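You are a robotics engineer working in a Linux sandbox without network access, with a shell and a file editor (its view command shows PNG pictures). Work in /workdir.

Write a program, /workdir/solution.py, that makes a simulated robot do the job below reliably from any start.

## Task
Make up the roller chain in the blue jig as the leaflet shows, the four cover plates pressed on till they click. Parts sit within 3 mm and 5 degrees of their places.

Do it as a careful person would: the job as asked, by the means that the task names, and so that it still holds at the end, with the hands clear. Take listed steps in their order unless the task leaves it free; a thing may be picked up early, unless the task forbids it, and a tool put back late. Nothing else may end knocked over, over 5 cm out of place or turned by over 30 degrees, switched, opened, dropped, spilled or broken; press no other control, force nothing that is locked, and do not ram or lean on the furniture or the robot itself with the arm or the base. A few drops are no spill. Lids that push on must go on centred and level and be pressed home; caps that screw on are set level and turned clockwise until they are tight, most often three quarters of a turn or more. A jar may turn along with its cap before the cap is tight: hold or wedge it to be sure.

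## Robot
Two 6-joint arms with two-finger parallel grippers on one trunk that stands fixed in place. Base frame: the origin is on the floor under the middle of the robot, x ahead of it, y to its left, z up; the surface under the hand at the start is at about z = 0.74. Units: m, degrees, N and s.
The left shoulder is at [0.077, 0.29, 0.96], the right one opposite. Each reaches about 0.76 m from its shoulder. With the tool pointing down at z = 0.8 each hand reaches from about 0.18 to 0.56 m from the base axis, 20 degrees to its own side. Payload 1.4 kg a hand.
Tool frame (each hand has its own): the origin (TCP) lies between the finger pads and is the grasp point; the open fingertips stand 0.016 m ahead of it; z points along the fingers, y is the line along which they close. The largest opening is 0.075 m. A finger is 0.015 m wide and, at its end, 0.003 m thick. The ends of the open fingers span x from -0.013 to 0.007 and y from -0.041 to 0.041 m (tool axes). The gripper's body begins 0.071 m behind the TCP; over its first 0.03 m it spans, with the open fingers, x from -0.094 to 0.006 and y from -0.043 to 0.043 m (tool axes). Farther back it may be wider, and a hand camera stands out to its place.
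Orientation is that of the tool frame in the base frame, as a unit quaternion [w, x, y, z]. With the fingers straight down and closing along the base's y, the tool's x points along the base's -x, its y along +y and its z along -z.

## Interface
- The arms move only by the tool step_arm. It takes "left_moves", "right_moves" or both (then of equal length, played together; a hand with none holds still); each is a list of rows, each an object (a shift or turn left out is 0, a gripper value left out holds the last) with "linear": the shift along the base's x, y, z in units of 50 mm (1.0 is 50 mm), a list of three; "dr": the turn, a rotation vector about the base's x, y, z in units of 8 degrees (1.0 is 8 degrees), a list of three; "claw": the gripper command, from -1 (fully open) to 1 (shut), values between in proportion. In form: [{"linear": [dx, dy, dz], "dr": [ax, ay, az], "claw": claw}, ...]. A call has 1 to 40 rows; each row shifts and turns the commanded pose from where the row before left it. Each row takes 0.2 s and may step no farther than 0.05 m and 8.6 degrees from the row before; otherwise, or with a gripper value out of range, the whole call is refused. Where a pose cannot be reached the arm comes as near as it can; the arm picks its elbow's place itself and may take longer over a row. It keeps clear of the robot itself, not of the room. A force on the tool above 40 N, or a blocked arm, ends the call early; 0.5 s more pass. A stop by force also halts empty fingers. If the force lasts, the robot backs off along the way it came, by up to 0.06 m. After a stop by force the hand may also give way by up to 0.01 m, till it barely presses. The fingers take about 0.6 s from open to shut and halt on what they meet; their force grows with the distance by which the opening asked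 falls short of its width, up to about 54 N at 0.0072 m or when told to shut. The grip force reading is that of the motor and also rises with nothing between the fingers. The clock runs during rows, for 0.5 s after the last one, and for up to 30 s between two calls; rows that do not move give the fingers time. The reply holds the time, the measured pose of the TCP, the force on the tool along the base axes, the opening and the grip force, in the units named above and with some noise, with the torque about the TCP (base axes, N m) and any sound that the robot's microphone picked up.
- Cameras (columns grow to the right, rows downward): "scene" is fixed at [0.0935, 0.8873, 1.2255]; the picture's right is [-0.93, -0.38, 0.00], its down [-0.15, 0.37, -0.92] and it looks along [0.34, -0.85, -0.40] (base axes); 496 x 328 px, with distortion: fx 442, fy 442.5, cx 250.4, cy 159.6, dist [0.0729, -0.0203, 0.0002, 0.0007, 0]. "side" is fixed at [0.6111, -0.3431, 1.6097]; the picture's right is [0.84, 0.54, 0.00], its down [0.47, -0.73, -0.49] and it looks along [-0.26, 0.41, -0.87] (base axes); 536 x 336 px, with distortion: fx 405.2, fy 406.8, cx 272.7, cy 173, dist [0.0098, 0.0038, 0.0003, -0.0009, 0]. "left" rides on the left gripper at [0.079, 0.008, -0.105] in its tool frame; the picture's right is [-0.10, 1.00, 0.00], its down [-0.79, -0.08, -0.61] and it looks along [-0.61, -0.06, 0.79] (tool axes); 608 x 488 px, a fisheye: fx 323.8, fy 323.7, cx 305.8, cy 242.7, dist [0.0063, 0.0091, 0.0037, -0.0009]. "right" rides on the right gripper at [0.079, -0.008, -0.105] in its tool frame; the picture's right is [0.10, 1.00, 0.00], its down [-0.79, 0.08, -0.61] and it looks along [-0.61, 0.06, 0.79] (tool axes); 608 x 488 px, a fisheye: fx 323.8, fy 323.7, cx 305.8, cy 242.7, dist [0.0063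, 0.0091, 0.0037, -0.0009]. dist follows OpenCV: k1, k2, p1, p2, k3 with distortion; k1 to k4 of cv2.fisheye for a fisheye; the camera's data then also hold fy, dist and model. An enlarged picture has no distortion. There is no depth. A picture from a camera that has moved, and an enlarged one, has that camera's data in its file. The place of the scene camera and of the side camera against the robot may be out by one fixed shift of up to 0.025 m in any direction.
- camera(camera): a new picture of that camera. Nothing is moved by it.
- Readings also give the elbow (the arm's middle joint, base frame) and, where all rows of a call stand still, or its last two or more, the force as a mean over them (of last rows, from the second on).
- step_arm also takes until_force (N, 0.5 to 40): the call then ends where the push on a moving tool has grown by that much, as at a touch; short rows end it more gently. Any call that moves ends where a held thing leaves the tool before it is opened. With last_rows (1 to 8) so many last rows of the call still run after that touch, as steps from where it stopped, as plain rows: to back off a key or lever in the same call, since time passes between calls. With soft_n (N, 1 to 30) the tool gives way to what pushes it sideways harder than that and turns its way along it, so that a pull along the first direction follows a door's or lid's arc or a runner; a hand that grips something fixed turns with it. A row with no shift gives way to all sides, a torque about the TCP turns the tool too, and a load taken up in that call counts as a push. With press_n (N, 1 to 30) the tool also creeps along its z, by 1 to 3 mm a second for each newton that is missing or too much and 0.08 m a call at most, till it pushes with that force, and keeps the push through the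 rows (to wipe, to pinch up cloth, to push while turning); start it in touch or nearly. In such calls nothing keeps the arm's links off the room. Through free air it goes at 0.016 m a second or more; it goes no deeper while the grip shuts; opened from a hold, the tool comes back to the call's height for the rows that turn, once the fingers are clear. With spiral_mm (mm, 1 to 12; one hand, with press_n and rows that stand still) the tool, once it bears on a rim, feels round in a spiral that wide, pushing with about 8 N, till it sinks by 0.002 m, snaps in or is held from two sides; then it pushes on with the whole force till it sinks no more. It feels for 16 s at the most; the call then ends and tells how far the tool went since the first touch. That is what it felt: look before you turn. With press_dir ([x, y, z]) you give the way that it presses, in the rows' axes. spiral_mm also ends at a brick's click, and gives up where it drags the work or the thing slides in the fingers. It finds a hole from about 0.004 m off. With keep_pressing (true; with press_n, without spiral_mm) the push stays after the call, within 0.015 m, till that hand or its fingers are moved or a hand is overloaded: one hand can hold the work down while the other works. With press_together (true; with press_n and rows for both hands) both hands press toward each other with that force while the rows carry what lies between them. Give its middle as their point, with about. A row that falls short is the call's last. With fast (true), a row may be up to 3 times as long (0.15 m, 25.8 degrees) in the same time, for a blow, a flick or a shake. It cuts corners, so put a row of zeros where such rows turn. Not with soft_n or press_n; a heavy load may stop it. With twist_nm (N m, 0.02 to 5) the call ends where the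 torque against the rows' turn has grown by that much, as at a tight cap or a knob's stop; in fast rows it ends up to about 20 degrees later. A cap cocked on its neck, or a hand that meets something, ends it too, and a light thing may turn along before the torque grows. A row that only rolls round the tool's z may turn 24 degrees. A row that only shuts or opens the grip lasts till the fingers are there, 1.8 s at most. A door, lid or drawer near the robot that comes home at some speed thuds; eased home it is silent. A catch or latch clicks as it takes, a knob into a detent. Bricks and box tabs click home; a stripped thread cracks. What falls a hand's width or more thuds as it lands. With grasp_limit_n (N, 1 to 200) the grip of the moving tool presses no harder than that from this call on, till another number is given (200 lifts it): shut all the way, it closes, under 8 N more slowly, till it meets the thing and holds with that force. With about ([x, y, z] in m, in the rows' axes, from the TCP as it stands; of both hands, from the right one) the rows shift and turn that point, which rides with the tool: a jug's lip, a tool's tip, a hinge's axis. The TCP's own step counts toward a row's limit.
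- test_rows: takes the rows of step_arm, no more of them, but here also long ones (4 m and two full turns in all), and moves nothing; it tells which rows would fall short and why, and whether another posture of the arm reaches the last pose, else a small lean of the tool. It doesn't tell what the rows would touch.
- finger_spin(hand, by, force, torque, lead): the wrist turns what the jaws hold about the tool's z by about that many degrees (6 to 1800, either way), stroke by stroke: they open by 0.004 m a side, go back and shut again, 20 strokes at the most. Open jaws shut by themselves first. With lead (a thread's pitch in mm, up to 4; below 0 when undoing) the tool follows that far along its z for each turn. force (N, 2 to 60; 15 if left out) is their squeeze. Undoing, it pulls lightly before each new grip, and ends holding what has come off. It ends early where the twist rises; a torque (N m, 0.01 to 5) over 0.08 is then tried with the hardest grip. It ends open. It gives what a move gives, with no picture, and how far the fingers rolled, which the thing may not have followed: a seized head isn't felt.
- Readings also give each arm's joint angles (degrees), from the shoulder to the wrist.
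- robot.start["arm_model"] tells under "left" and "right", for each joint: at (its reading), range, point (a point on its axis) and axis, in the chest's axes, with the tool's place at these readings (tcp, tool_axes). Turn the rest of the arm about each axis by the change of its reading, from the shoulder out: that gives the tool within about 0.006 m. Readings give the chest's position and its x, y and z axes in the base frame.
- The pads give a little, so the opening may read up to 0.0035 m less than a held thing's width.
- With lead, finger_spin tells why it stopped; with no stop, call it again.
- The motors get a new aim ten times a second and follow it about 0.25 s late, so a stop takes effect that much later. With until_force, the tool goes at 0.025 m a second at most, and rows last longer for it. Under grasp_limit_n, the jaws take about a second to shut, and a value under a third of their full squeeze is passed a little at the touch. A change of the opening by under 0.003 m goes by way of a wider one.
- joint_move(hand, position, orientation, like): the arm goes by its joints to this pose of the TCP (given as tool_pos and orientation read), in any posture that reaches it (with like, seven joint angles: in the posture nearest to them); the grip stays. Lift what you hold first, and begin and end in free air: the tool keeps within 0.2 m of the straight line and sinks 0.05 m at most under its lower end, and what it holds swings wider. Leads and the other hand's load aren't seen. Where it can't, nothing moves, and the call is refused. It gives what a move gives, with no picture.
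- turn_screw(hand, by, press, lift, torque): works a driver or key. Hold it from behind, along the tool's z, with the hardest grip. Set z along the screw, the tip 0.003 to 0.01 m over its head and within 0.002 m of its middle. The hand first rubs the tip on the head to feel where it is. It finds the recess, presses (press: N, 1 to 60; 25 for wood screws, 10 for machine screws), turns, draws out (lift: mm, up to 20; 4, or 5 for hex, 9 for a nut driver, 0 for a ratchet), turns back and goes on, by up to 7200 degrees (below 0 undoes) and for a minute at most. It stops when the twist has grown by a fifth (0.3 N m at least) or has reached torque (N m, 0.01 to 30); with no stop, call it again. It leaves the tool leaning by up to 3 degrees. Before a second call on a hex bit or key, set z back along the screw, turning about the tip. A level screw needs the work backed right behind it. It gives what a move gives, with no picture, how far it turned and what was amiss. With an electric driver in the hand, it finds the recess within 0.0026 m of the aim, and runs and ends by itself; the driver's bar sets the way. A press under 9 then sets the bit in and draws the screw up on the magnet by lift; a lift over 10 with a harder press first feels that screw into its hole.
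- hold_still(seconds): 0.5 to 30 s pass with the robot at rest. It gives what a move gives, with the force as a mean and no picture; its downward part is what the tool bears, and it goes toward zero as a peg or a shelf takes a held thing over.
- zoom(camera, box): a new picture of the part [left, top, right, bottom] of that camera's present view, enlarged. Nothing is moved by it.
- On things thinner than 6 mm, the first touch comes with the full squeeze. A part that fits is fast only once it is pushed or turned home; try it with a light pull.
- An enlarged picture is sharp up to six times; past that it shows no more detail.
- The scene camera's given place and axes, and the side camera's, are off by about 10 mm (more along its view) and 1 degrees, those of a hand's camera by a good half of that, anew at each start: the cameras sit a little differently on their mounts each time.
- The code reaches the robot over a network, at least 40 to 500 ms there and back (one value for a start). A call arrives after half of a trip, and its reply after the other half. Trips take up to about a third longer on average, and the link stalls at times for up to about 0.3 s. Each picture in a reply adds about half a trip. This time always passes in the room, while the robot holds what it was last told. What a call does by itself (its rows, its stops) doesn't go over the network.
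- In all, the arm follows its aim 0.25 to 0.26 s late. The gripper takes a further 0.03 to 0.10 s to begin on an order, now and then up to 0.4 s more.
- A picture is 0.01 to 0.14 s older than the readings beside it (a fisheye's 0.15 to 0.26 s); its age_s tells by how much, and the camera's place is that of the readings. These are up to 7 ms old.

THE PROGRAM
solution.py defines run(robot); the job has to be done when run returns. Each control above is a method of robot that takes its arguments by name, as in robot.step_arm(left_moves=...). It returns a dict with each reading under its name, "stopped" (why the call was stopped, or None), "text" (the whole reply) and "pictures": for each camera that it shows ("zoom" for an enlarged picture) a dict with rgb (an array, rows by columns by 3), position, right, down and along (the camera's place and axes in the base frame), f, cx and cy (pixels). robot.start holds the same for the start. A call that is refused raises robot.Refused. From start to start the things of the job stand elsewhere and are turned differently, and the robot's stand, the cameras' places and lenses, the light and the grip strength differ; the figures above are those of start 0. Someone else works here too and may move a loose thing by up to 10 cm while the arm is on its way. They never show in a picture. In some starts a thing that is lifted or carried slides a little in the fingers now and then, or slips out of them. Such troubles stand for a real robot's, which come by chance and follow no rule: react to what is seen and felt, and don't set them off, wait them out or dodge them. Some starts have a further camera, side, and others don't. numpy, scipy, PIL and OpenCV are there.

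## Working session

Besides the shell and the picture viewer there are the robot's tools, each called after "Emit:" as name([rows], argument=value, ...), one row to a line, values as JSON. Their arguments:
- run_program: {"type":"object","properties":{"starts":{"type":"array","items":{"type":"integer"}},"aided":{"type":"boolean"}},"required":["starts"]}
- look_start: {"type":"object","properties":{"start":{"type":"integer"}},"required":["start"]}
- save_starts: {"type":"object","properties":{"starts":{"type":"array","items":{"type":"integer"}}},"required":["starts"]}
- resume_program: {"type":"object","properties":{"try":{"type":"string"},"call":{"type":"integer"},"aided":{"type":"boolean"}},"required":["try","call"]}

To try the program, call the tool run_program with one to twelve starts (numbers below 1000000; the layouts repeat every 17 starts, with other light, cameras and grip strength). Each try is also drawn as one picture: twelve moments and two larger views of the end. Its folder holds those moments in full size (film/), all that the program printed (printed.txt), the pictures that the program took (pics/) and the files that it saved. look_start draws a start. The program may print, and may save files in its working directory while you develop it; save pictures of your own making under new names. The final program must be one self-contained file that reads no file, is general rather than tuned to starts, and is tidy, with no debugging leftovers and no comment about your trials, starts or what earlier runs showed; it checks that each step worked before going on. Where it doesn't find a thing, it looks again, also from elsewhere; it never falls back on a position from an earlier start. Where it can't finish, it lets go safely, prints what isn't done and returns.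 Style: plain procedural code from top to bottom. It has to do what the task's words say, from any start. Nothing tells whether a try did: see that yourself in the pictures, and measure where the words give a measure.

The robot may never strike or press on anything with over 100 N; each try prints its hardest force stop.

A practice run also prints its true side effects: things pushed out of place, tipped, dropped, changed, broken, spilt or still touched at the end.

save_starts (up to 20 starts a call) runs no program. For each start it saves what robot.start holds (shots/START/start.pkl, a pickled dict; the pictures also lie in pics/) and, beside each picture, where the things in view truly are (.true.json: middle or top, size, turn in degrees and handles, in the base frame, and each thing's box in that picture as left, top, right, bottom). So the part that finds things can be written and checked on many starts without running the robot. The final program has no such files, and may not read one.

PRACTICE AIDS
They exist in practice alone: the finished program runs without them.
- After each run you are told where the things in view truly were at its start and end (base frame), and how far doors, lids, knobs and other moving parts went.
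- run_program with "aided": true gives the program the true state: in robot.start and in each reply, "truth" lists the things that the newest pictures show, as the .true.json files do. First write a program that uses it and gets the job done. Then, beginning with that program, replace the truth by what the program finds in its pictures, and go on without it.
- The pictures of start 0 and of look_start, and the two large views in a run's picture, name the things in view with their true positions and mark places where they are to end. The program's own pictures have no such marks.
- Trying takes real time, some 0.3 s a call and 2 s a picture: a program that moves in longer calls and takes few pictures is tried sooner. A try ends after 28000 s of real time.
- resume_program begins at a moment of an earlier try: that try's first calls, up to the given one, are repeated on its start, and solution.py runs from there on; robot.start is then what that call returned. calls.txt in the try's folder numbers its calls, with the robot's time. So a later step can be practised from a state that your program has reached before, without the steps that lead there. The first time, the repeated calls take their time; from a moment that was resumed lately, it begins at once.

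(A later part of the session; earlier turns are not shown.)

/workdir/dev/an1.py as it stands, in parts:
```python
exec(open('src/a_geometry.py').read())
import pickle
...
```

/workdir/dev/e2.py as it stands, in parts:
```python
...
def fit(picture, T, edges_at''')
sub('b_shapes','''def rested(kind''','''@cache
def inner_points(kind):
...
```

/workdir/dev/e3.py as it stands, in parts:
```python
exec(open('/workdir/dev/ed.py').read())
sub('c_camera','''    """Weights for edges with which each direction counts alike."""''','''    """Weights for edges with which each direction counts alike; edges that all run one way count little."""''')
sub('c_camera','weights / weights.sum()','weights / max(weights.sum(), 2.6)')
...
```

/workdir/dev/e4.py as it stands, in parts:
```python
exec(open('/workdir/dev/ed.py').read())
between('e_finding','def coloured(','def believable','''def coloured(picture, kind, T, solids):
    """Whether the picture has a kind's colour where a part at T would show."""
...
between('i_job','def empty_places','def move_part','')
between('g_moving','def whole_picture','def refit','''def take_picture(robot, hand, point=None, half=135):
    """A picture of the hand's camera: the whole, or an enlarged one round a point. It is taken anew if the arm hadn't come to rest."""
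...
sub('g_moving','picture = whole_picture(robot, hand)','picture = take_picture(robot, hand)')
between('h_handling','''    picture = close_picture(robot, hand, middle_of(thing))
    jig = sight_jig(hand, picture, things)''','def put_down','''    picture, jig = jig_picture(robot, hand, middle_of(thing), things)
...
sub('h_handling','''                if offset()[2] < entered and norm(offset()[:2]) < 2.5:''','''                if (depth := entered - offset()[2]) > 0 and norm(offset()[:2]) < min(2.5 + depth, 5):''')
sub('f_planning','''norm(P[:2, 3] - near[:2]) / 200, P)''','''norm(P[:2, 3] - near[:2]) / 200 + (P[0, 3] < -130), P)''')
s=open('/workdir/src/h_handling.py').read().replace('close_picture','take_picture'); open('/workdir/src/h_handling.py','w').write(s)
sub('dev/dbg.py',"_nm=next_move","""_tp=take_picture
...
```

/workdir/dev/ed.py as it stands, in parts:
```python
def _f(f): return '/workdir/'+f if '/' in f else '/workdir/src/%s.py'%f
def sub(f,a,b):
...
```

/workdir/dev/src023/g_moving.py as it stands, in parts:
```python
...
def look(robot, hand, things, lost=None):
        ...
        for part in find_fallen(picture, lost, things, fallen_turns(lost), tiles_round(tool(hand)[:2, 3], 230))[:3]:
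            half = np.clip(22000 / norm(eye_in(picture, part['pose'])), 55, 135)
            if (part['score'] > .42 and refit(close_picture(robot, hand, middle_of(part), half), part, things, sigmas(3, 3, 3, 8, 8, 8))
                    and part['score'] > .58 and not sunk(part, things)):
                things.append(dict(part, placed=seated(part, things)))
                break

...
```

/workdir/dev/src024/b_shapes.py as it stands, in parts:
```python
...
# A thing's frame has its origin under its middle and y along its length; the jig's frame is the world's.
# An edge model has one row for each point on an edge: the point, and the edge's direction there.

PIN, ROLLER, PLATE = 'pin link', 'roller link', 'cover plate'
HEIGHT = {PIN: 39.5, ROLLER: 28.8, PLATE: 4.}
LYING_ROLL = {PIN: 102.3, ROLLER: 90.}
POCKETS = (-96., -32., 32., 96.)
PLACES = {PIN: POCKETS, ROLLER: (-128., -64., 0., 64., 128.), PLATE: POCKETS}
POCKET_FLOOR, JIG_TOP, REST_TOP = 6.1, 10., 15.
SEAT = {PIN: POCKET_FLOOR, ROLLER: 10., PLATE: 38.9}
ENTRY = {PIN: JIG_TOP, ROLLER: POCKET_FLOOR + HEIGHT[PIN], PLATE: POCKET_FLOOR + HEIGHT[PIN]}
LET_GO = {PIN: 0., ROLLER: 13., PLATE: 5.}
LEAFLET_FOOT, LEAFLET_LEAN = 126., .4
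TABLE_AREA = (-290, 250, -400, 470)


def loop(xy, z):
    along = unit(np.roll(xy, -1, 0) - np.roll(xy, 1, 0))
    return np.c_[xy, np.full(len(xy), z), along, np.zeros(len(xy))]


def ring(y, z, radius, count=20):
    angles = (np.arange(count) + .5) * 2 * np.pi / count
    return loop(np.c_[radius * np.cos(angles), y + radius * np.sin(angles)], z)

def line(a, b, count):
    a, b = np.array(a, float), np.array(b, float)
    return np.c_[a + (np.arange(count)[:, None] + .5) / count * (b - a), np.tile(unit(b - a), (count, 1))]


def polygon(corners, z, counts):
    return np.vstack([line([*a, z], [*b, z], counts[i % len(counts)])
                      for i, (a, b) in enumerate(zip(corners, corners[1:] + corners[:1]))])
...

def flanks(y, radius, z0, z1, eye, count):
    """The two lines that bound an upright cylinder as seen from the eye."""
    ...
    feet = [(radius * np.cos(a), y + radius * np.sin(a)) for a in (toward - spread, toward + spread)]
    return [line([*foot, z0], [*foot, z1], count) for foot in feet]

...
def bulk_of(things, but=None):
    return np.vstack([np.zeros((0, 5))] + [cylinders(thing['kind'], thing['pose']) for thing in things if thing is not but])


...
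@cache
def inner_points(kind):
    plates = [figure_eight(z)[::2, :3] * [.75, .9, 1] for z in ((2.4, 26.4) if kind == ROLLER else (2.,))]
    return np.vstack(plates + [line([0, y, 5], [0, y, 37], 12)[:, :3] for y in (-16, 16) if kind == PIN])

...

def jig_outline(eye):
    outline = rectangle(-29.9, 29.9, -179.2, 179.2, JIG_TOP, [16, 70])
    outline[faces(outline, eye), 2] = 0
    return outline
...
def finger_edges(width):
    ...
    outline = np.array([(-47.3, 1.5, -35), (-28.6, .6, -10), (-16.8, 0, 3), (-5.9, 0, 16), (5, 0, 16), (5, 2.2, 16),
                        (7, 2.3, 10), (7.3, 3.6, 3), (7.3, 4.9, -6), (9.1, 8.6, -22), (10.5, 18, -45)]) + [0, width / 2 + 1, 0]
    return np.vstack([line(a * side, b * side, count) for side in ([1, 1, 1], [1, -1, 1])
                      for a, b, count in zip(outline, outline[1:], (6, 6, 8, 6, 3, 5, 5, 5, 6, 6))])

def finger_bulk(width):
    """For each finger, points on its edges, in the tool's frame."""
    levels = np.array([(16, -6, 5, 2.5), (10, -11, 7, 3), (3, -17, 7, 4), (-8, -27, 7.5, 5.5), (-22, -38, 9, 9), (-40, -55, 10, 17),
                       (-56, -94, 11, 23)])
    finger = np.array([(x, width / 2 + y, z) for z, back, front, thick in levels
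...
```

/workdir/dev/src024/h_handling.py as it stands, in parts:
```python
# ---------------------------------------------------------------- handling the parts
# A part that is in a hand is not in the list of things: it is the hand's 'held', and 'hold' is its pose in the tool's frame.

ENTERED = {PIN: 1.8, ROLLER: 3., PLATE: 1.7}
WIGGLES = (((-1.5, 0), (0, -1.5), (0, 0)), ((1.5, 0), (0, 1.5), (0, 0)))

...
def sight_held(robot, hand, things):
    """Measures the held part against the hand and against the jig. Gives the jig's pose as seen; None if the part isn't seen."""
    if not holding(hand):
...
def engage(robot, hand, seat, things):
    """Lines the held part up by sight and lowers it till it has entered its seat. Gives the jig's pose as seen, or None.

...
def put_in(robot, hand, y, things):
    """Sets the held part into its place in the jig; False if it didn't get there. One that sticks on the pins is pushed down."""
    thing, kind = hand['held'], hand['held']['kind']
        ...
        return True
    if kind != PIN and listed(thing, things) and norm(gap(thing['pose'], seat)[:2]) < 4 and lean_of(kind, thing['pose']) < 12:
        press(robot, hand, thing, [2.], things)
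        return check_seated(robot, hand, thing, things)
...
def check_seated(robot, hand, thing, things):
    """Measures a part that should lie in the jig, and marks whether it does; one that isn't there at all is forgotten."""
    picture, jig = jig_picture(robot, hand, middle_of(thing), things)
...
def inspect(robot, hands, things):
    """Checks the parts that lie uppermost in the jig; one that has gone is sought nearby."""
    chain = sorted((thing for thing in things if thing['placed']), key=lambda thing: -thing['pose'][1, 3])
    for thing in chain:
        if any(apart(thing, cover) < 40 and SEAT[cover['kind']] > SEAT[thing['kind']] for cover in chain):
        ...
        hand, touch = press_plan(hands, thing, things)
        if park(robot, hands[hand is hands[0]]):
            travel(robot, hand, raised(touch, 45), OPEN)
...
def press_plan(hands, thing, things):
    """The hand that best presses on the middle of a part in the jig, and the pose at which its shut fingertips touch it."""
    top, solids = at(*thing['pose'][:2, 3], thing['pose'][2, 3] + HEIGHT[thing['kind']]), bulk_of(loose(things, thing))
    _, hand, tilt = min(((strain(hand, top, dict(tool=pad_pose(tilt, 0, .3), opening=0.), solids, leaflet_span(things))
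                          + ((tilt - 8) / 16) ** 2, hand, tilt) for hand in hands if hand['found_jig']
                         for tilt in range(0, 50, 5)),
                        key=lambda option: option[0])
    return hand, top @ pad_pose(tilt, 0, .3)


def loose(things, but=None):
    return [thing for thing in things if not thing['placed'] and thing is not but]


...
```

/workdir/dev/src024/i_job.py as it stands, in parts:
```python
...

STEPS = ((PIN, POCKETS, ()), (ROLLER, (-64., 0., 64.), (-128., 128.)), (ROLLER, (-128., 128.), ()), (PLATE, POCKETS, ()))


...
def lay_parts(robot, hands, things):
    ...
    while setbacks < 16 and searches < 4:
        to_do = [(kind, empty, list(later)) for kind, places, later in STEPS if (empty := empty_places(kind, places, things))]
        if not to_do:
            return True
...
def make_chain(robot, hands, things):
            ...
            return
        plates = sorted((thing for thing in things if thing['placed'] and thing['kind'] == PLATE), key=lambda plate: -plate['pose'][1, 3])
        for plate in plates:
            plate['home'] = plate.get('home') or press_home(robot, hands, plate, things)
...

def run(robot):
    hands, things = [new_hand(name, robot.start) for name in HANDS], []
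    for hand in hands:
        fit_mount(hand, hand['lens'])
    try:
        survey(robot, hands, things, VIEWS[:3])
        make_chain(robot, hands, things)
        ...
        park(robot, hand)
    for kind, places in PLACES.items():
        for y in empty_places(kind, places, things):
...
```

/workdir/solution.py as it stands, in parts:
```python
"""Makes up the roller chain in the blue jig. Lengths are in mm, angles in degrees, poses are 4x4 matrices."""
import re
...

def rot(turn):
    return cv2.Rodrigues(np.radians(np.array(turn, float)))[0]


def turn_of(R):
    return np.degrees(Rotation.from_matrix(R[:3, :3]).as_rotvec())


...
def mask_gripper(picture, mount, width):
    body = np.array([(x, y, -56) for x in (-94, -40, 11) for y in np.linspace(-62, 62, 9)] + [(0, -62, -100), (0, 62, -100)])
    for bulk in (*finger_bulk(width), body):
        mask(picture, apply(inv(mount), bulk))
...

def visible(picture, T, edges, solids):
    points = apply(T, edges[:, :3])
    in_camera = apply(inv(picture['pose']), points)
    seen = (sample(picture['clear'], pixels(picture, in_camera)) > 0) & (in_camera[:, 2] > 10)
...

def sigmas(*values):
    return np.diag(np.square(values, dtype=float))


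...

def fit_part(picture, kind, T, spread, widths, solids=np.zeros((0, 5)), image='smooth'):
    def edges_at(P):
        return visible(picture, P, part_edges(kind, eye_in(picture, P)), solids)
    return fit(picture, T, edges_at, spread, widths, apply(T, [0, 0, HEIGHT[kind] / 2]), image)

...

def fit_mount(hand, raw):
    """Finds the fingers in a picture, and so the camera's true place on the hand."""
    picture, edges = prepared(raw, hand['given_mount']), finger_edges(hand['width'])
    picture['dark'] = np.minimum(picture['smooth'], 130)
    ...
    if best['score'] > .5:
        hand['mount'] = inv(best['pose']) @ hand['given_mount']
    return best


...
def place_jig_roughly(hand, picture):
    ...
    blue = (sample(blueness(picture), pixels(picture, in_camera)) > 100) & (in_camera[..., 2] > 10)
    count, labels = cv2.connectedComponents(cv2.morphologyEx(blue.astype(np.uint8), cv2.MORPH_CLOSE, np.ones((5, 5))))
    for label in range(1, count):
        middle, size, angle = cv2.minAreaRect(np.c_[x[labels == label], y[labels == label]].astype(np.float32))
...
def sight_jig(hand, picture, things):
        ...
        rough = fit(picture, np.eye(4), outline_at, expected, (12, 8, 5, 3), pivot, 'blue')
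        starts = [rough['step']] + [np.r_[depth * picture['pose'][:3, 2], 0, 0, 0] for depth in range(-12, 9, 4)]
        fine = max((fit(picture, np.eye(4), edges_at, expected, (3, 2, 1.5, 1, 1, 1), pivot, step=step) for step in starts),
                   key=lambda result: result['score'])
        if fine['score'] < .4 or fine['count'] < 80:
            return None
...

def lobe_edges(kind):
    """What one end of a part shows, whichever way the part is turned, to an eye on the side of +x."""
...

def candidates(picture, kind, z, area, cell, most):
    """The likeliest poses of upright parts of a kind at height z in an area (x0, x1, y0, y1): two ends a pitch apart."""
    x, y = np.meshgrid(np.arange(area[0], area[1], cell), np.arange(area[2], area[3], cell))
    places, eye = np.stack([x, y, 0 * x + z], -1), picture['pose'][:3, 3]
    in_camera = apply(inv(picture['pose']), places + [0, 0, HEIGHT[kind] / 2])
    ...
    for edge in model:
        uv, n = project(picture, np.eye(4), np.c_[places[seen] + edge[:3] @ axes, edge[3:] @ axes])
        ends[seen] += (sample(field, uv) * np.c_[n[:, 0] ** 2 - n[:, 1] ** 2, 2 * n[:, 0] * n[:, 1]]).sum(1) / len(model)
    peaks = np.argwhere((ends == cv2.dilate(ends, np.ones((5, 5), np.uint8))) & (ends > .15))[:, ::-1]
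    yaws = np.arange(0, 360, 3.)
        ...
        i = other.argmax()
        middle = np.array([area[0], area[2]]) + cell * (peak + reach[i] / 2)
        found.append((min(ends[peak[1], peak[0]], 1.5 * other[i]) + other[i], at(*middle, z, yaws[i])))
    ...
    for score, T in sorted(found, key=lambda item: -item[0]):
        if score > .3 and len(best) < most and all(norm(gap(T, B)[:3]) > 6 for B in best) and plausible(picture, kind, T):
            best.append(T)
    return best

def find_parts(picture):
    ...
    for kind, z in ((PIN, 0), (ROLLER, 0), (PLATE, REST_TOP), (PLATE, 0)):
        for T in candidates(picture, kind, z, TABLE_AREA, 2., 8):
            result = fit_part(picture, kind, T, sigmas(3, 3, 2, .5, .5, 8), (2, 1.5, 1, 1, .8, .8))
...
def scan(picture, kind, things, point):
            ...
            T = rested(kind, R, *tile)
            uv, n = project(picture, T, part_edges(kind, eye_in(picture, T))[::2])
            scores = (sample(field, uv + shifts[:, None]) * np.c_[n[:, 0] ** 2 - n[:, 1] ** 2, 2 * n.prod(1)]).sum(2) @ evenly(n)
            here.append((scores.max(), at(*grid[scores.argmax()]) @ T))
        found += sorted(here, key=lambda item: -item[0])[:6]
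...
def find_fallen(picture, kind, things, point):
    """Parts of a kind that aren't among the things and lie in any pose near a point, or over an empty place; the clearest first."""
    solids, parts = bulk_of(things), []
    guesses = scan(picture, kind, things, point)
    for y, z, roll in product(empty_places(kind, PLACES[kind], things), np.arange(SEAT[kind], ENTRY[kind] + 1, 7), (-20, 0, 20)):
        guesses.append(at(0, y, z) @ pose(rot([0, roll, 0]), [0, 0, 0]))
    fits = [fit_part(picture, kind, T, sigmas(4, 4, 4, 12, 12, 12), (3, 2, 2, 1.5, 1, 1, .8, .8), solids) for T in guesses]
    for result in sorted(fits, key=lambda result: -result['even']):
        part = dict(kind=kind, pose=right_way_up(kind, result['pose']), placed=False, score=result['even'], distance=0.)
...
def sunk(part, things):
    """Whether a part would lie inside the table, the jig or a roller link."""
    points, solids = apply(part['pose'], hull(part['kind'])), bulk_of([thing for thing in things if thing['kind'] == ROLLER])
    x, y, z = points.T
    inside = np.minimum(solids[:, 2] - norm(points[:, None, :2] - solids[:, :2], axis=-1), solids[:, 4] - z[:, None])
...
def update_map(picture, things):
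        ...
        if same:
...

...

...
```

```bash
cd /workdir && cat > dev/tidy1.py <<'EOF'
exec(open('/workdir/dev/ed.py').read())

# ---- geometry
sub('a_geometry','''"""Makes up the roller chain in the blue jig. Lengths are in mm, angles in degrees, poses are 4x4 matrices."""''',
'''"""Makes up the roller chain in the blue jig, in the leaflet's order: pin links, roller links, cover plates, pressing.

The hands' cameras find the jig and the parts by fitting their edges. Each part is lined up over its place by sight,
lowered into it and checked there; at last the shut fingertips press each plate till it clicks.
Lengths are in mm, angles in degrees, and poses are 4x4 matrices.
"""''')
sub('a_geometry','''def rot(turn):
''','''def rot(turn):
    """The matrix of a rotation vector."""
''')
sub('a_geometry','''def turn_of(R):
''','''def turn_of(R):
    """The rotation vector of a matrix."""
''')

# ---- shapes
sub('b_shapes',"""# An edge model has one row for each point on an edge: the point, and the edge's direction there.
""","""# An edge model has one row for each point on an edge: the point, and the edge's direction there.
# A thing is a dict with its kind, its pose, and whether it is placed in the jig.
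""")
sub('b_shapes','''LYING_ROLL = {PIN: 102.3, ROLLER: 90.}
POCKETS = (-96., -32., 32., 96.)
PLACES = {PIN: POCKETS, ROLLER: (-128., -64., 0., 64., 128.), PLATE: POCKETS}
POCKET_FLOOR, JIG_TOP, REST_TOP = 6.1, 10., 15.
SEAT = {PIN: POCKET_FLOOR, ROLLER: 10., PLATE: 38.9}
ENTRY = {PIN: JIG_TOP, ROLLER: POCKET_FLOOR + HEIGHT[PIN], PLATE: POCKET_FLOOR + HEIGHT[PIN]}
LET_GO = {PIN: 0., ROLLER: 13., PLATE: 5.}
LEAFLET_FOOT, LEAFLET_LEAN = 126., .4
TABLE_AREA = (-290, 250, -400, 470)
''','''LYING_ROLL = {PIN: 102.3, ROLLER: 90.}                  # how far a part has rolled over when it lies on its side
POCKETS = (-96., -32., 32., 96.)
PLACES = {PIN: POCKETS, ROLLER: (-128., -64., 0., 64., 128.), PLATE: POCKETS}
POCKET_FLOOR, JIG_TOP, REST_TOP = 6.1, 10., 15.         # loose plates lie on a rest
PIN_TOP = POCKET_FLOOR + HEIGHT[PIN]
SEAT = {PIN: POCKET_FLOOR, ROLLER: 10., PLATE: 38.9}    # a part's height when it is home
ENTRY = {PIN: JIG_TOP, ROLLER: PIN_TOP, PLATE: PIN_TOP}
LET_GO = {PIN: 0., ROLLER: 13., PLATE: 5.}              # how far above home the fingers open
LEAFLET_FOOT, LEAFLET_LEAN = 126., .4                   # the leaflet stands behind the jig and leans away from it
TABLE_AREA = (-290, 250, -400, 470)
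''')
s=open('/workdir/src/b_shapes.py').read()
s=s.replace('radius, count=20):\n    angles = (np.arange(count) + .5) * 2 * np.pi / count','radius, steps=20):\n    angles = (np.arange(steps) + .5) * 2 * np.pi / steps')
s=s.replace('def line(a, b, count):','def line(a, b, steps):').replace('(np.arange(count)[:, None] + .5) / count * (b - a), np.tile(unit(b - a), (count, 1))','(np.arange(steps)[:, None] + .5) / steps * (b - a), np.tile(unit(b - a), (steps, 1))')
s=s.replace('z, counts)','z, steps)').replace('counts[i % len(counts)]','steps[i % len(steps)]').replace('eye, count):','eye, steps):').replace('z1], count)','z1], steps)')
s=s.replace('b * side, count)','b * side, steps)').replace('for a, b, count in','for a, b, steps in')
open('/workdir/src/b_shapes.py','w').write(s)
sub('b_shapes','''def loop(xy, z):
''','''def loop(xy, z):
    """The edge model of a closed level outline."""
''')
sub('b_shapes','''    return np.vstack([np.zeros((0, 5))] + [cylinders(thing['kind'], thing['pose']) for thing in things if thing is not but])
''','''    solids = [cylinders(thing['kind'], thing['pose']) for thing in things if thing is not but]
    return np.vstack([NO_SOLIDS, *solids])
''')
sub('b_shapes','''TABLE_AREA = (-290, 250, -400, 470)
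''','''TABLE_AREA = (-290, 250, -400, 470)
NO_SOLIDS = np.zeros((0, 5))
''')
sub('b_shapes','''def inner_points(kind):
''','''def inner_points(kind):
    """Points well inside a part's outline, where its colour shows."""
''')
sub('b_shapes','''def jig_outline(eye):
''','''def jig_outline(eye):
    """The jig's outline against the table: the foot of its near walls, the top of its far ones."""
''')
sub('b_shapes','''(9.1, 8.6, -22), (10.5, 18, -45)]) + [0, width / 2 + 1, 0]
''','''(9.1, 8.6, -22), (10.5, 18, -45)])
    outline = outline + [0, width / 2 + 1, 0]
''')
sub('b_shapes','''(-8, -27, 7.5, 5.5), (-22, -38, 9, 9), (-40, -55, 10, 17),
                       (-56, -94, 11, 23)])''','''(-8, -27, 7.5, 5.5), (-22, -38, 9, 9),
                       (-40, -55, 10, 17), (-56, -94, 11, 23)])''')

# ---- camera
sub('c_camera','''    body = np.array([(x, y, -56) for x in (-94, -40, 11) for y in np.linspace(-62, 62, 9)] + [(0, -62, -100), (0, 62, -100)])
''','''    """Strikes the gripper, and a fisheye's rim, from the picture's clear part."""
    body = np.array([(x, y, -56) for x in (-94, -40, 11) for y in np.linspace(-62, 62, 9)]
                    + [(0, -62, -100), (0, 62, -100)])
''')
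sub('c_camera','''def visible(picture, T, edges, solids):
''','''def visible(picture, T, edges, solids):
    """Those edges of a thing at pose T that lie in the picture's clear part and behind none of the solids."""
''')
sub('c_camera','''solids=np.zeros((0, 5)), image='smooth'):
    def edges_at(P):
        return visible(picture, P, part_edges(kind, eye_in(picture, P)), solids)
    return fit(picture, T, edges_at, spread, widths, apply(T, [0, 0, HEIGHT[kind] / 2]), image)''','''solids=NO_SOLIDS):
    def edges_at(P):
        return visible(picture, P, part_edges(kind, eye_in(picture, P)), solids)
    return fit(picture, T, edges_at, spread, widths, apply(T, [0, 0, HEIGHT[kind] / 2]))''')
sub('c_camera','''def sigmas(*values):
''','''def sigmas(*values):
    """The covariance for these standard deviations."""
''')

# ---- calibration
sub('d_calibration','''        hand['mount'] = inv(best['pose']) @ hand['given_mount']
    return best
''','''        hand['mount'] = inv(best['pose']) @ hand['given_mount']
''')
sub('d_calibration','''def fit_mount(hand, raw):
    """Finds the fingers in a picture, and so the camera's true place on the hand."""
    picture, edges = prepared(raw, hand['given_mount'])''','''def fit_mount(hand):
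    """Finds the fingers in the first picture, and so the camera's true place on the hand."""
    picture, edges = prepared(hand['lens'], hand['given_mount'])''')
sub('i_job',"fit_mount(hand, hand['lens'])","fit_mount(hand)")
sub('d_calibration','''    count, labels = cv2''','''    blobs, labels = cv2''')
sub('d_calibration','''range(1, count)''','''range(1, blobs)''')
sub('d_calibration','''        fine = max((fit(picture, np.eye(4), edges_at, expected, (3, 2, 1.5, 1, 1, 1), pivot, step=step) for step in starts),
                   key=lambda result: result['score'])
''','''        fits = [fit(picture, np.eye(4), edges_at, expected, (3, 2, 1.5, 1, 1, 1), pivot, step=step) for step in guesses]
        fine = max(fits, key=lambda result: result['score'])
''')
sub('d_calibration','''        starts = [rough['step']]''','''        guesses = [rough['step']]''')

# ---- finding
sub('e_finding','''def lobe_edges(kind):''','''def doubled(normals):
    """The cosine and sine of twice each direction, to be matched with an edge field."""
    x, y = normals.T
    return np.c_[x ** 2 - y ** 2, 2 * x * y]


def lobe_edges(kind):''')
sub('e_finding','''def candidates(picture, kind, z, area, cell, most):
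    """The likeliest poses of upright parts of a kind at height z in an area (x0, x1, y0, y1): two ends a pitch apart."""
    x, y = np.meshgrid(np.arange(area[0], area[1], cell), np.arange(area[2], area[3], cell))
''','''def candidates(picture, kind, z, cell=2., most=8):
    """The likeliest poses of upright parts of a kind at height z over the table: two ends a pitch apart."""
    x0, x1, y0, y1 = TABLE_AREA
    x, y = np.meshgrid(np.arange(x0, x1, cell), np.arange(y0, y1, cell))
''')
sub('e_finding',"np.array([area[0], area[2]])","np.array([x0, y0])")
sub('e_finding',"candidates(picture, kind, z, TABLE_AREA, 2., 8)","candidates(picture, kind, z)")
sub('e_finding','''        uv, n = project(picture, np.eye(4), np.c_[places[seen] + edge[:3] @ axes, edge[3:] @ axes])
        ends[seen] += (sample(field, uv) * np.c_[n[:, 0] ** 2 - n[:, 1] ** 2, 2 * n[:, 0] * n[:, 1]]).sum(1) / len(model)
''','''        uv, normals = project(picture, np.eye(4), np.c_[places[seen] + edge[:3] @ axes, edge[3:] @ axes])
        ends[seen] += (sample(field, uv) * doubled(normals)).sum(1) / len(model)
''')
sub('e_finding','''        if score > .3 and len(best) < most and all(norm(gap(T, B)[:3]) > 6 for B in best) and plausible(picture, kind, T):
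            best.append(T)
''','''        if score <= .3 or len(best) == most:
            break
        if all(norm(gap(T, B)[:3]) > 6 for B in best) and plausible(picture, kind, T):
            best.append(T)
''')
sub('e_finding','''            uv, n = project(picture, T, part_edges(kind, eye_in(picture, T))[::2])
            scores = (sample(field, uv + shifts[:, None]) * np.c_[n[:, 0] ** 2 - n[:, 1] ** 2, 2 * n.prod(1)]).sum(2) @ evenly(n)
''','''            uv, normals = project(picture, T, part_edges(kind, eye_in(picture, T))[::2])
            scores = (sample(field, uv + shifts[:, None]) * doubled(normals)).sum(2) @ evenly(normals)
''')
sub('e_finding','''    """Parts of a kind that aren't among the things and lie in any pose near a point, or over an empty place; the clearest first."""
    solids, parts = bulk_of(things), []
    guesses = scan(picture, kind, things, point)
    for y, z, roll in product(empty_places(kind, PLACES[kind], things), np.arange(SEAT[kind], ENTRY[kind] + 1, 7), (-20, 0, 20)):
        guesses.append(at(0, y, z) @ pose(rot([0, roll, 0]), [0, 0, 0]))
    fits = [fit_part(picture, kind, T, sigmas(4, 4, 4, 12, 12, 12), (3, 2, 2, 1.5, 1, 1, .8, .8), solids) for T in guesses]
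''','''    """Unknown parts of a kind that lie in any pose near a point or over an empty place, the clearest first."""
    solids, spread, parts = bulk_of(things), sigmas(4, 4, 4, 12, 12, 12), []
    guesses, heights = scan(picture, kind, things, point), np.arange(SEAT[kind], ENTRY[kind] + 1, 7)
    for y, z, roll in product(empty_places(kind, PLACES[kind], things), heights, (-20, 0, 20)):
        guesses.append(pose(rot([0, roll, 0]), [0, y, z]))
    fits = [fit_part(picture, kind, T, spread, (3, 2, 2, 1.5, 1, 1, .8, .8), solids) for T in guesses]
''')
sub('e_finding','''    points, solids = apply(part['pose'], hull(part['kind'])), bulk_of([thing for thing in things if thing['kind'] == ROLLER])
''','''    points = apply(part['pose'], hull(part['kind']))
    solids = bulk_of([thing for thing in things if thing['kind'] == ROLLER])
''')
sub('e_finding','''        same = [part for part in found if part['kind'] == thing['kind'] and apart(part, thing) < 22 and not astray(thing)]
        if same:
''','''        same = [part for part in found if part['kind'] == thing['kind'] and apart(part, thing) < 22]
        if same and not astray(thing):
''')
sub('e_finding','''    """Marks whether a part that was measured in a picture lies in one of its places; a plate may still stand a little high.

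    A picture tells least about depth, so the part is first slid along the line of sight to where it suits that place best."""
''','''    """Marks whether a part that was measured in a picture lies in one of its places; a plate may still stand high.

    A picture tells least about depth, so the part is first slid along the line of sight to suit that place best."""
''')
sub('e_finding','''    thing['placed'] = norm(slide) < 4.5 and np.hypot(x, y) < 2.5 and abs(z) < (5.5 if plate else 1.5) and abs(off[3:]).max() < 4.5
''','''    thing['placed'] = (norm(slide) < 4.5 and np.hypot(x, y) < 2.5 and abs(z) < (5.5 if plate else 1.5)
                       and abs(off[3:]).max() < 4.5)
''')
sub('e_finding','''def forget(things, thing):''','''def number_of(kind, things):
    return sum(thing['kind'] == kind for thing in things)


def loose(things, but=None):
    return [thing for thing in things if not thing['placed'] and thing is not but]


def forget(things, thing):''')
sub('e_finding',"for thing in [thing for thing in things if not thing['placed']]:","for thing in loose(things):")

# ---- planning
sub('f_planning','''    """The tool with its lowest point at the height `tips`, and the pads centred on the origin at the height `contact`."""''',
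'''    """The tool with its lowest point at height `tips`, and its pads centred on the origin at height `contact`."""''')
sub('f_planning','''def end_grips(kind, on_table):
    """Grips that close on an upright part's two ends; a plate that lies on the table is taken with the very tips."""
    flat = kind == PLATE and on_table
    levels, width = (0., 2.5) if flat else GRIP_LEVELS[kind], GRIP_WIDTHS[kind][0]
    return [dict(tool=at(0, 0, 0, flip) @ pad_pose(tilt, *levels), width=width, opening=min(OPEN, width + 22), tilt=tilt,
                 on_floor=flat, cost=0.) for tilt in range(5, 50, 5) for flip in (0, 180)]
''','''def end_grips(kind, from_table):
    """Grips that close on an upright part's two ends; a plate that lies on the table is taken with the very tips."""
    flat = kind == PLATE and from_table
    levels, width = (0., 2.5) if flat else GRIP_LEVELS[kind], GRIP_WIDTHS[kind][0]
    return [dict(tool=at(0, 0, 0, flip) @ pad_pose(tilt, *levels), width=width, opening=min(OPEN, width + 22),
                 tilt=tilt, on_floor=flat, cost=0.) for tilt in range(5, 50, 5) for flip in (0, 180)]
''')
sub('f_planning','''    for (point, direction, width, cost), side, tilt, (play, dearer, most) in product(pinches(kind), (1, -1), TILTS, FITS):
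''','''    for pinch, side, tilt, (play, dearer, most) in product(pinches(kind), (1, -1), TILTS, FITS):
        point, direction, width, cost = pinch
''')
sub('f_planning','''        heights = apply(frame @ pad_pose(tilt, -deepest, 0), bulk)[:, 2] - floor - np.where(bulk[:, 2] < -60, 3, 2 * (kind != PLATE))
''','''        margins = np.where(bulk[:, 2] < -60, 3, 2 * (kind != PLATE))
        heights = apply(frame @ pad_pose(tilt, -deepest, 0), bulk)[:, 2] - floor - margins
''')
sub('f_planning','''    tool = T @ grip['tool']
    if arm(hand['name'], inv(hand['origin']) @ tool)[3] > FULL_STRETCH + 45:
        return np.inf
    reading = reading_for(hand, tool, 1)
''','''    aim = T @ grip['tool']
    if arm(hand['name'], inv(hand['origin']) @ aim)[3] > FULL_STRETCH + 45:
        return np.inf
    reading = reading_for(hand, aim, 1)
''')
sub('f_planning','''    points = apply(tool, bulk)
''','''    points = apply(aim, bulk)
''')
sub('f_planning','''    solids, span = bulk_of(things, but=thing), leaflet_span(things + [thing])
    return np.array([[strain(hand, thing['pose'], grip, solids, span) + ((grip['tilt'] - 12) / 16) ** 2 + grip['cost']
                      + 3 * sum(name == hand['name'] and abs(tilt - grip['tilt']) < 8 for name, tilt in thing.get('failed', []))
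                      for grip in grips] for hand in hands])
''','''    def failures(hand, grip):
        return sum(name == hand['name'] and abs(tilt - grip['tilt']) < 8 for name, tilt in thing.get('failed', []))

    solids, span = bulk_of(things, but=thing), leaflet_span(things + [thing])
    return np.array([[strain(hand, thing['pose'], grip, solids, span) + ((grip['tilt'] - 12) / 16) ** 2 + grip['cost']
                      + 3 * failures(hand, grip) for grip in grips] for hand in hands])
''')
sub('f_planning','''    solids, span = bulk_of([thing for thing in things if not thing['placed']]), leaflet_span(things)
    T = at(0, y, SEAT[kind] + LET_GO[kind])
    return np.repeat([[strain(hand, T, grip, solids, span) for grip in end_grips(kind, False)[::2]] for hand in hands], 2, 1)
''','''    solids, span = bulk_of(loose(things)), leaflet_span(things)
    T, grips = at(0, y, SEAT[kind] + LET_GO[kind]), end_grips(kind, False)[::2]
    return np.repeat([[strain(hand, T, grip, solids, span) for grip in grips] for hand in hands], 2, 1)
''')
sub('f_planning','''def free_spots(things):
''','''def free_spots(things):
    """Points of the table that lie well away from the things, the jig and each other."""
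''')
sub('f_planning','''    """What is left to do for a part that has been set down. One on its side is best stood up near a shoulder, its top toward it."""
''','''    """What is left to do for a part that has been set down.

    One on its side is best stood up near a shoulder, with its top toward that."""
''')
sub('f_planning','''    """The free poses on the table for a part in this grip, each with its cost; `release` is such a pose at the origin."""
''','''    """The free poses on the table for a part in this grip, with their costs; `release` is such a pose at the origin."""
''')
sub('f_planning','''    return [(strain(hand, P, grip, solids, span) + norm(P[:2, 3] - near[:2]) / 200 + (P[0, 3] < -130), P) for P in poses]
''','''    return [(strain(hand, P, grip, solids, span) + norm(P[:2, 3] - near[:2]) / 200 + (P[0, 3] < -130), P)
            for P in poses]
''')
sub('f_planning','''        takes = sorted(((cost + more, grip, T) for cost, grip in zip(costs, grips) if cost < np.inf
                        for T, more in releases(kind, grip)), key=lambda take: take[0])
        for cost, grip, T in takes[:8] + [take for take in takes[8:] if lean_of(kind, take[2]) > 40][:2]:
''','''        ways = sorted(((cost + more, grip, T) for cost, grip in zip(costs, grips) if cost < np.inf
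                       for T, more in releases(kind, grip)), key=lambda way: way[0])
        for cost, grip, T in ways[:8] + [way for way in ways[8:] if lean_of(kind, way[2]) > 40][:2]:
''')
sub('f_planning','''    costs = np.array([[min((pick + place).min(), DETOUR) for place in placing] for pick in picking]).reshape(-1, len(placing))
''','''    costs = np.array([min((pick + place).min(), DETOUR) for pick in picking for place in placing])
    costs = costs.reshape(len(parts), len(placing))
''')
sub('f_planning',"parts = [thing for thing in things if thing['kind'] == kind and not thing['placed'] and not astray(thing)]","parts = [thing for thing in loose(things) if thing['kind'] == kind and not astray(thing)]")

# ---- moving
sub('g_moving','''SLACK = np.array([.15, .4, .28, .24, .2, .12])
STIFFNESS = 1000 * np.array([100, 100, 100, 50, 50, 50])
TRAVEL_HEIGHT = 100.
FINE = (8, 5, 3, 2, 1.5, 1.2, 1.2)
''','''SLACK = np.array([.15, .4, .28, .24, .2, .12])              # how far each joint trails its command
STIFFNESS = 1000 * np.array([100, 100, 100, 50, 50, 50])    # of each joint, in N mm a radian
TRAVEL_HEIGHT = 100.
FINE = (8, 5, 3, 2, 1.5, 1.2, 1.2)                          # the widths for fits in enlarged pictures
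''')
sub('g_moving','''    """What to aim at so that a tool that is held up at T bears straight down with this force: the joints give like springs."""''',
'''    """The aim with which a tool that is held up at T bears down with this force: the joints give like springs."""''')
sub('g_moving','''    hand['slack'] = slack + short if touch or blocked(hand, poses[-1]) else np.clip(slack + short / 2, -2 * SLACK, 2 * SLACK)
    if reply['stopped']:
        hand['slack'] = np.zeros(6)
''','''    if reply['stopped']:
        hand['slack'] = np.zeros(6)
    elif touch or blocked(hand, poses[-1]):
        hand['slack'] = slack + short
    else:
        hand['slack'] = np.clip(slack + short / 2, -2 * SLACK, 2 * SLACK)
''')
sub('g_moving','''    """Goes up, across above all the parts, and down to T. It keeps in front of the leaflet, and carries parts beside the chain."""''',
'''    """Goes up, across above all the parts, and down to T.

    It keeps in front of the leaflet, and carries parts beside the chain rather than over it."""''')
sub('g_moving','''    middle = hand_pose((out[:3, 3] + back[:3, 3]) / 2, (yaw_of(up) + yaw_of(over)) / 2, (tilt_of(up) + tilt_of(over)) / 2)
''','''    yaw, tilt = (yaw_of(up) + yaw_of(over)) / 2, (tilt_of(up) + tilt_of(over)) / 2
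    middle = hand_pose((out[:3, 3] + back[:3, 3]) / 2, yaw, tilt)
''')
sub('g_moving','''    return move(robot, hand, [P for before, P in zip([here] + path, path) if miss(gap(before, P)) > 1e-3] or [T], opening)
''','''    legs = [P for before, P in zip([here] + path, path) if miss(gap(before, P)) > 1e-3]
    move(robot, hand, legs or [T], opening)
''')
sub('g_moving','''    """Takes a hand out of the other's way; False if it doesn't get there. An arm that is held up first moves off its trunk."""''',
'''    """Takes a hand out of the other's way; False if it doesn't get there. An arm that is held up moves out first."""''')
sub('g_moving','''    """A picture of the hand's camera: the whole, or an enlarged one round a point. It is taken anew if the arm hadn't come to rest."""''',
'''    """A picture of the hand's camera, whole or enlarged round a point; taken anew if the arm hadn't come to rest."""''')
sub('g_moving','''    """An enlarged picture round a point of the jig, and the jig's pose in it; a whole picture helps if the jig isn't recognised."""''',
'''    """An enlarged picture round a point of the jig, and the jig's pose in it; if need be a whole picture helps."""''')
sub('g_moving','''    """Corrects a thing's pose by an enlarged picture, trying other guesses if it fits badly; False if it isn't seen there."""
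    def best_from(poses):
        return max((fit_part(picture, thing['kind'], T, spread, FINE[first:], solids) for T in poses for first in (0, 2)),
                   key=lambda result: result['score'])
''','''    """Corrects a thing's pose by an enlarged picture, from other guesses if it fits badly; False if it isn't seen."""
    def best_from(poses):
        fits = [fit_part(picture, thing['kind'], T, spread, FINE[first:], solids) for T in poses for first in (0, 2)]
        return max(fits, key=lambda result: result['score'])
''')
sub('g_moving','''def count(kind, things):
    return sum(thing['kind'] == kind for thing in things)


''','')
sub('g_moving','''    A part of the kind `lost` that isn't found upright is sought in every pose; enlarged pictures check the likeliest finds."""''',
'''    A part of the kind `lost` that isn't found upright is sought in every pose; enlarged pictures check the finds."""''')
sub('g_moving','''            close = take_picture(robot, hand, middle_of(part), np.clip(22000 / norm(eye_in(picture, part['pose'])), 55, 135))
            if refit(close, part, things, sigmas(3, 3, 3, 8, 8, 8)) and part['score'] > .55 and believable(close, part, things):
''','''            half = np.clip(22000 / norm(eye_in(picture, part['pose'])), 55, 135)
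            close = take_picture(robot, hand, middle_of(part), half)
            seen = refit(close, part, things, sigmas(3, 3, 3, 8, 8, 8))
            if seen and part['score'] > .55 and believable(close, part, things):
''')
import re
for f in ('g_moving','i_job'):
    p='/workdir/src/%s.py'%f; s=open(p).read(); s=re.sub(r'(?<![\w.])count\(','number_of(',s); open(p,'w').write(s)

# ---- handling
sub('h_handling',"""# A part that is in a hand is not in the list of things: it is the hand's 'held', and 'hold' is its pose in the tool's frame.

ENTERED = {PIN: 1.8, ROLLER: 3., PLATE: 1.7}
""","""# A part in a hand is not in the list of things: it is the hand's 'held', and 'hold' is its pose in the tool's frame.

ENTERED = {PIN: 1.8, ROLLER: 3., PLATE: 1.7}    # how far a part has to sink below the rim to be in
""")
sub('h_handling','''    """Measures the held part against the hand and against the jig. Gives the jig's pose as seen; None if the part isn't seen."""''',
'''    """Measures the held part against the hand and the jig. Gives the jig's pose as seen; None if the part isn't."""''')
sub('h_handling','''    """Lines the held part up by sight and lowers it till it has entered its seat. Gives the jig's pose as seen, or None.''',
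'''    """Lines the held part up by sight and lowers it till it has entered its seat. Gives the jig's pose, or None.''')
sub('h_handling','''    """Sets the held part into its place in the jig; False if it didn't get there. One that sticks on the pins is pushed down."""''',
'''    """Sets the held part into its place; False if it didn't get there. One that sticks on the pins is pushed down."""''')
sub('h_handling','''    if kind != PIN and listed(thing, things) and norm(gap(thing['pose'], seat)[:2]) < 4 and lean_of(kind, thing['pose']) < 12:
''','''    over_pins = norm(gap(thing['pose'], seat)[:2]) < 4 and lean_of(kind, thing['pose']) < 12
    if kind != PIN and listed(thing, things) and over_pins:
''')
sub('h_handling','''    """Measures a part that should lie in the jig, and marks whether it does; one that isn't there at all is forgotten."""''',
'''    """Measures a part that should lie in the jig, and marks whether it does; one that isn't there is forgotten."""''')
sub('h_handling','''    """The hand that best presses on the middle of a part in the jig, and the pose at which its shut fingertips touch it."""
    top, solids = at(*thing['pose'][:2, 3], thing['pose'][2, 3] + HEIGHT[thing['kind']]), bulk_of(loose(things, thing))
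    _, hand, tilt = min(((strain(hand, top, dict(tool=pad_pose(tilt, 0, .3), opening=0.), solids, leaflet_span(things))
                          + ((tilt - 8) / 16) ** 2, hand, tilt) for hand in hands if hand['found_jig']
                         for tilt in range(0, 50, 5)),
                        key=lambda option: option[0])
    return hand, top @ pad_pose(tilt, 0, .3)


def loose(things, but=None):
    return [thing for thing in things if not thing['placed'] and thing is not but]
''','''    """The hand that best presses on the middle of a part in the jig, and the pose at which its fingertips touch it."""
    def cost(option):
        hand, tilt = option
        grip = dict(tool=pad_pose(tilt, 0, .3), opening=0.)
        return strain(hand, top, grip, solids, span) + ((tilt - 8) / 16) ** 2

    top = at(*thing['pose'][:2, 3], thing['pose'][2, 3] + HEIGHT[thing['kind']])
    solids, span = bulk_of(loose(things, but=thing)), leaflet_span(things)
    hand, tilt = min(product([hand for hand in hands if hand['found_jig']], range(0, 50, 5)), key=cost)
    return hand, top @ pad_pose(tilt, 0, .3)
''')
sub('h_handling','''    chain = sorted((thing for thing in things if thing['placed']), key=lambda thing: -thing['pose'][1, 3])
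''','''    chain = chain_of(things)
''')
sub('e_finding','''def forget(things, thing):''','''def chain_of(things):
    """The parts that lie in the jig, from its left end to its right."""
    return sorted((thing for thing in things if thing['placed']), key=lambda thing: -thing['pose'][1, 3])


def forget(things, thing):''')
s=open('/workdir/src/h_handling.py').read()
s=s.replace("park(robot, hands[hand is hands[0]])","park(robot, other_hand(hands, hand))"); open('/workdir/src/h_handling.py','w').write(s)
s=open('/workdir/src/i_job.py').read()
s=s.replace("park(robot, hands[hand is hands[0]])","park(robot, other_hand(hands, hand))"); open('/workdir/src/i_job.py','w').write(s)
sub('g_moving','''def send(robot''','''def other_hand(hands, hand):
    return hands[1] if hand is hands[0] else hands[0]


def send(robot''')
sub('g_moving','''    for hand, other in zip(hands, hands[::-1]):
        for view in views:
            if number_of(lost, things) > known or not park(robot, other):
''','''    for hand in hands:
        for view in views:
            if number_of(lost, things) > known or not park(robot, other_hand(hands, hand)):
''')

# ---- job
sub('i_job','''STEPS = ((PIN, POCKETS, ()), (ROLLER, (-64., 0., 64.), (-128., 128.)), (ROLLER, (-128., 128.), ()), (PLATE, POCKETS, ()))
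''','''# The leaflet's steps: a kind of part, its places, and the places that the same kind is still needed for afterwards.
STEPS = ((PIN, POCKETS, []),
         (ROLLER, (-64., 0., 64.), [-128., 128.]),
         (ROLLER, (-128., 128.), []),
         (PLATE, POCKETS, []))
''')
sub('i_job','''        to_do = [(kind, empty, list(later)) for kind, places, later in STEPS if (empty := empty_places(kind, places, things))]
''','''        to_do = [(kind, empty, later) for kind, places, later in STEPS if (empty := empty_places(kind, places, things))]
''')
sub('i_job','''        plates = sorted((thing for thing in things if thing['placed'] and thing['kind'] == PLATE), key=lambda plate: -plate['pose'][1, 3])
''','''        plates = [thing for thing in chain_of(things) if thing['kind'] == PLATE]
''')
between('i_job','    for kind, places in PLACES.items():',None,'''    report(things)
''')
sub('i_job','''def run(robot):''','''def report(things):
    """Prints what isn't done."""
    for kind, places in PLACES.items():
        for y in empty_places(kind, places, things):
            print('Not done: no %s at %.0f mm from the middle of the jig.' % (kind, y))
    for thing in chain_of(things):
        if thing['kind'] == PLATE and not thing.get('home'):
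            y = thing['pose'][1, 3]
            print('Not done: the cover plate at %.0f mm from the middle of the jig is not pressed home.' % y)


def run(robot):''')
EOF
python3 dev/tidy1.py && ./build.sh && awk 'length>120 {print FILENAME":"FNR": "$0}' src/*.py; wc -l solution.py; cat dev/common.py | head -60
```

```text
1657 solution.py
import pickle,glob,json,sys,time
sys.path.insert(0,'/workdir/dev')
for f in sorted(glob.glob('/workdir/src/[a-y]_*.py')): exec(compile(open(f).read(),f,'exec'))
from show import sheet
np.set_printoptions(suppress=True,linewidth=200,precision=2,floatmode='fixed',sign=' ')
def ray(p,uv):
    q=(np.array(uv,float)-[p['cx'],p['cy']])/[p['f'],p.get('fy',p['f'])]
    if p.get('model')=='fisheye':
        r=norm(q); t=r
        for _ in range(8): t=r/np.polyval([*p['dist'][::-1],1],t*t)
        return np.r_[q/r*np.sin(t),np.cos(t)]
    return unit(np.r_[q,1])
def shot(k): return pickle.load(open(f'/workdir/shots/{k}/start.pkl','rb'))
JIGS=[(485,60),(535,60),(535,60),(535,60),(485,10),(535,60),(585,60),(535,-90),(585,10),(485,10),(535,60),(485,60),(535,-40),(535,10),(485,-40),(485,10),(485,10)]
def truth(k):
    out={}
    for f in glob.glob(f'/workdir/shots/{k%17}/pics/*.true.json'):
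        for t in json.load(open(f))['things']: out[(t['name'],tuple(t['centre']))]=t
    return list(out.values())
def dots(p,T,E,im=None,scale=1,col=(255,0,0),r=14):
    im=cv2.resize(p['rgb'],None,fx=scale,fy=scale,interpolation=cv2.INTER_CUBIC) if im is None else im
    if len(E):
        for q in project(p,T,E)[0]:
            if abs(q).max()<5000: cv2.circle(im,tuple(np.round(((q+.5)*scale-.5)*16).astype(int).tolist()),r,col,-1,cv2.LINE_AA,4)
    return im
def pedges(p,kind,T): return visible(p,T,part_edges(kind,eye_in(p,T)),np.zeros((0,5)))
def unpack(p):
    if 'jpg' in p: p['rgb']=cv2.imdecode(p.pop('jpg'),1)
    return p
def bundle(views,model,names,widths=(2,2,1.5,1.5,1.2,1.2,1.2),show=True,damp=2.):
    for w in widths:
        A=np.eye(len(names))*damp; b=np.zeros(len(names)); G={}; sc=[]
        for i,v in enumerate(views):
            p,T=v['p'],v['T']; E,ok=model(v,T); v['score']=0
            if ok.sum()<20: continue
            uv,n=project(p,T,E[ok]); where,s=edge_peaks(p['smooth'],uv,n,int(3*w)+2)
            J=[((project(p,nudged(T,d),E[ok])[0]-uv)*n).sum(1)/1e-3 for d in np.eye(6)*1e-3]
            for k in names:
                D[k]+=1e-4; e=model(v,T)[0]; D[k]-=1e-4
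                J.append(((project(p,T,e[ok])[0]-uv)*n).sum(1)/1e-4 if len(e)==len(E) else np.zeros(ok.sum()))
            J=np.stack(J,1); J[abs(J).max(1)>1e3]=0
            k=s*np.exp(-.5*(where/w)**2); tot=k.sum(1); wt=tot/(tot+.15); aim=(k*where).sum(1)/(tot+1e-9)
            sc.append(k.max(1).mean()); v['res']=(E[ok],aim,wt); v['score']=sc[-1]
            g=G.setdefault(v.get('key',i),[0,0,[]]); g[0]=g[0]+(J.T*wt)@J; g[1]=g[1]+(J.T*wt)@aim; g[2].append(v)
        for g in G.values():
            H=g[0]; Hi=inv(H[:6,:6]+np.diag(g[2][0].get('stiff',[.01]*6))); B=H[:6,6:]
            A+=H[6:,6:]-B.T@Hi@B; b+=g[1][6:]-B.T@Hi@g[1][:6]; g+=[Hi,B]
        dg=np.linalg.solve(A,b)
        for k,d in zip(names,dg): D[k]+=d
        for H,g,vs,Hi,B in G.values():
            for v in vs: v['T']=nudged(v['T'],Hi@(g[:6]-B@dg))
    if show: print('%.3f'%np.mean(sc),{k:round(float(D[k]),2) for k in names},np.sqrt(np.diag(inv(A))))
def mask_of(p,T,E,solids):
    idx=np.c_[E,np.arange(len(E))]; ok=np.zeros(len(E),bool); ok[visible(p,T,idx,solids)[:,6].astype(int)]=True; return ok
KIND={'pin link':PIN,'roller link':ROLLER,'cover plate':PLATE}
def true_things(k):
    j=JIGS[k%17]
    return [dict(kind=t['name'],placed=False,pose=at(t['centre'][0]*1000-j[0],t['centre'][1]*1000-j[1],15 if t['name']==PLATE else 0,t['yaw']-90)) for t in truth(k) if t['name'] in KIND]
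D={}
import re,os
```

```bash
cd /workdir && sed -n 60,100p dev/common.py; cat > dev/equiv.py <<'EOF'
import glob,pickle,copy,sys,random
import numpy as np
def load(d):
    g={}
    for f in sorted(glob.glob(d+'/[a-y]_*.py')): exec(compile(open(f).read(),f,'exec'),g)
    return g
A,B=load('/workdir/dev/src024'),load('/workdir/src')
def flat(x):
    if isinstance(x,dict): return [v for k in sorted(x) if k in('pose','tool','score','errors','mount','tilt') for v in flat(x[k])]
    if isinstance(x,(list,tuple)): return [v for i in x for v in flat(i)]
    if x is None or isinstance(x,str): return [0.]
    return list(np.ravel(x).astype(float))
def same(a,b):
    a,b=flat(a),flat(b); return len(a)==len(b) and np.allclose(a,b,atol=1e-6)
random.seed(1); ok=[]
for f in random.sample(sorted(glob.glob('/workdir/runs/024*/state*.pkl')),25):
    r=[]
    for M in (A,B):
        s=pickle.load(open(f,'rb')); hands,things=s['hands'],s['things']
        todo=[(k,e,list(l)) for k,p,l in M['STEPS'] if (e:=M['empty_places'](k,p,things))]
        r.append([M['next_move'](hands,*todo[0],things)]+[M['press_plan'](hands,t,things) for t in things if t['placed']][:2])
    ok.append(same(*r))
print('plan',ok)
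ok=[]
for k in (0,3,7):
    r=[]
    for M in (A,B):
        st=pickle.load(open(f'/workdir/shots/{k}/start.pkl','rb')); out=[]
        for n in ('left','right'):
            h=M['new_hand'](n,st); M['fit_mount'](*([h,h['lens']] if M is A else [h])); p=M['hand_picture'](h,h['lens'])
            if M['place_jig_roughly'](h,p):
                things=[]; out.append(M['sight_jig'](h,p,things)); M['update_map'](p,things); M['update_map'](p,things); out+=[h,things]
                out.append(M['find_fallen'](p,M['PIN'],things[1:],np.array([-100,100.])))
        r.append(out)
    ok.append((same(*r),len(flat(r[0]))))
print('find',ok)
EOF
OMP_NUM_THREADS=1 timeout 550 python3 dev/equiv.py
```

```text
import re,os
def run_pics(run):
    """call number -> picture file stem"""
    d='/workdir/runs/'+run
    calls=[int(l.split()[0]) for l in open(d+'/calls.txt') if l.split()[-1] in('zoom','camera')]
    fs=[f[:-5] for f in sorted(glob.glob(d+'/pics/*.json'),key=lambda f:int(os.path.basename(f).split('_')[0])) if '/000_' not in f and 'true' not in f]
    return dict(zip(calls,fs))
def load_pic(stem):
    p=json.load(open(stem+'.json')); p={k:np.array(v) if isinstance(v,list) else v for k,v in p.items()}
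    p['rgb']=np.ascontiguousarray(cv2.imread(stem+'.png')[...,::-1]); return p
def state(run,n):
    f=max(f for f in glob.glob('/workdir/runs/%s/state*.pkl'%run) if int(f[-8:-4])<=n); s=pickle.load(open(f,'rb'))
    for h,l in zip(s['hands'],s['lens']): h['lens']=l
    return s
def log(run): return [(int(l[:4]),l[12:].strip()) for l in open('/workdir/runs/%s/log.txt'%run)]

def rawpic(run,n):
    import os
    d='/workdir/runs/'+run
    calls=[int(l.split()[0]) for l in open(d+'/calls.txt') if len(l.split())>3 and l.split()[3] in('zoom','camera')]
    pics=sorted((f for f in glob.glob(d+'/pics/*.png') if not os.path.basename(f).startswith('000')),key=lambda f:int(os.path.basename(f).split('_')[0]))
    f=dict(zip(calls,pics))[n]; raw={k:np.array(v) if isinstance(v,list) else v for k,v in json.load(open(f[:-3]+'json')).items()}
    return dict(raw,rgb=np.ascontiguousarray(cv2.imread(f)[...,::-1]))
def state(run,n):
    sn=max(s for s in (int(f[-8:-4]) for f in glob.glob('/workdir/runs/'+run+'/state*.pkl')) if s<=n)
    s=pickle.load(open('/workdir/runs/'+run+'/state%04d.pkl'%sn,'rb')); return s['hands'],s['things']
def P(T): return '(%.1f %.1f %.1f|%.1f %.1f %.1f)'%(*T[:3,3],*turn_of(at(0,0,0,-yaw_of(T))@T)[:2],yaw_of(T))
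plan [True, True, True, True, True, True, True, True, True, True, True, True, True, True, True, True, True, True, True, True, True, True, True, True, True]
find [(True, 0), (True, 0), (True, 173)]
```

```bash
cd /workdir && ./build.sh dev/dbg.py
```

```text
(no output)
```

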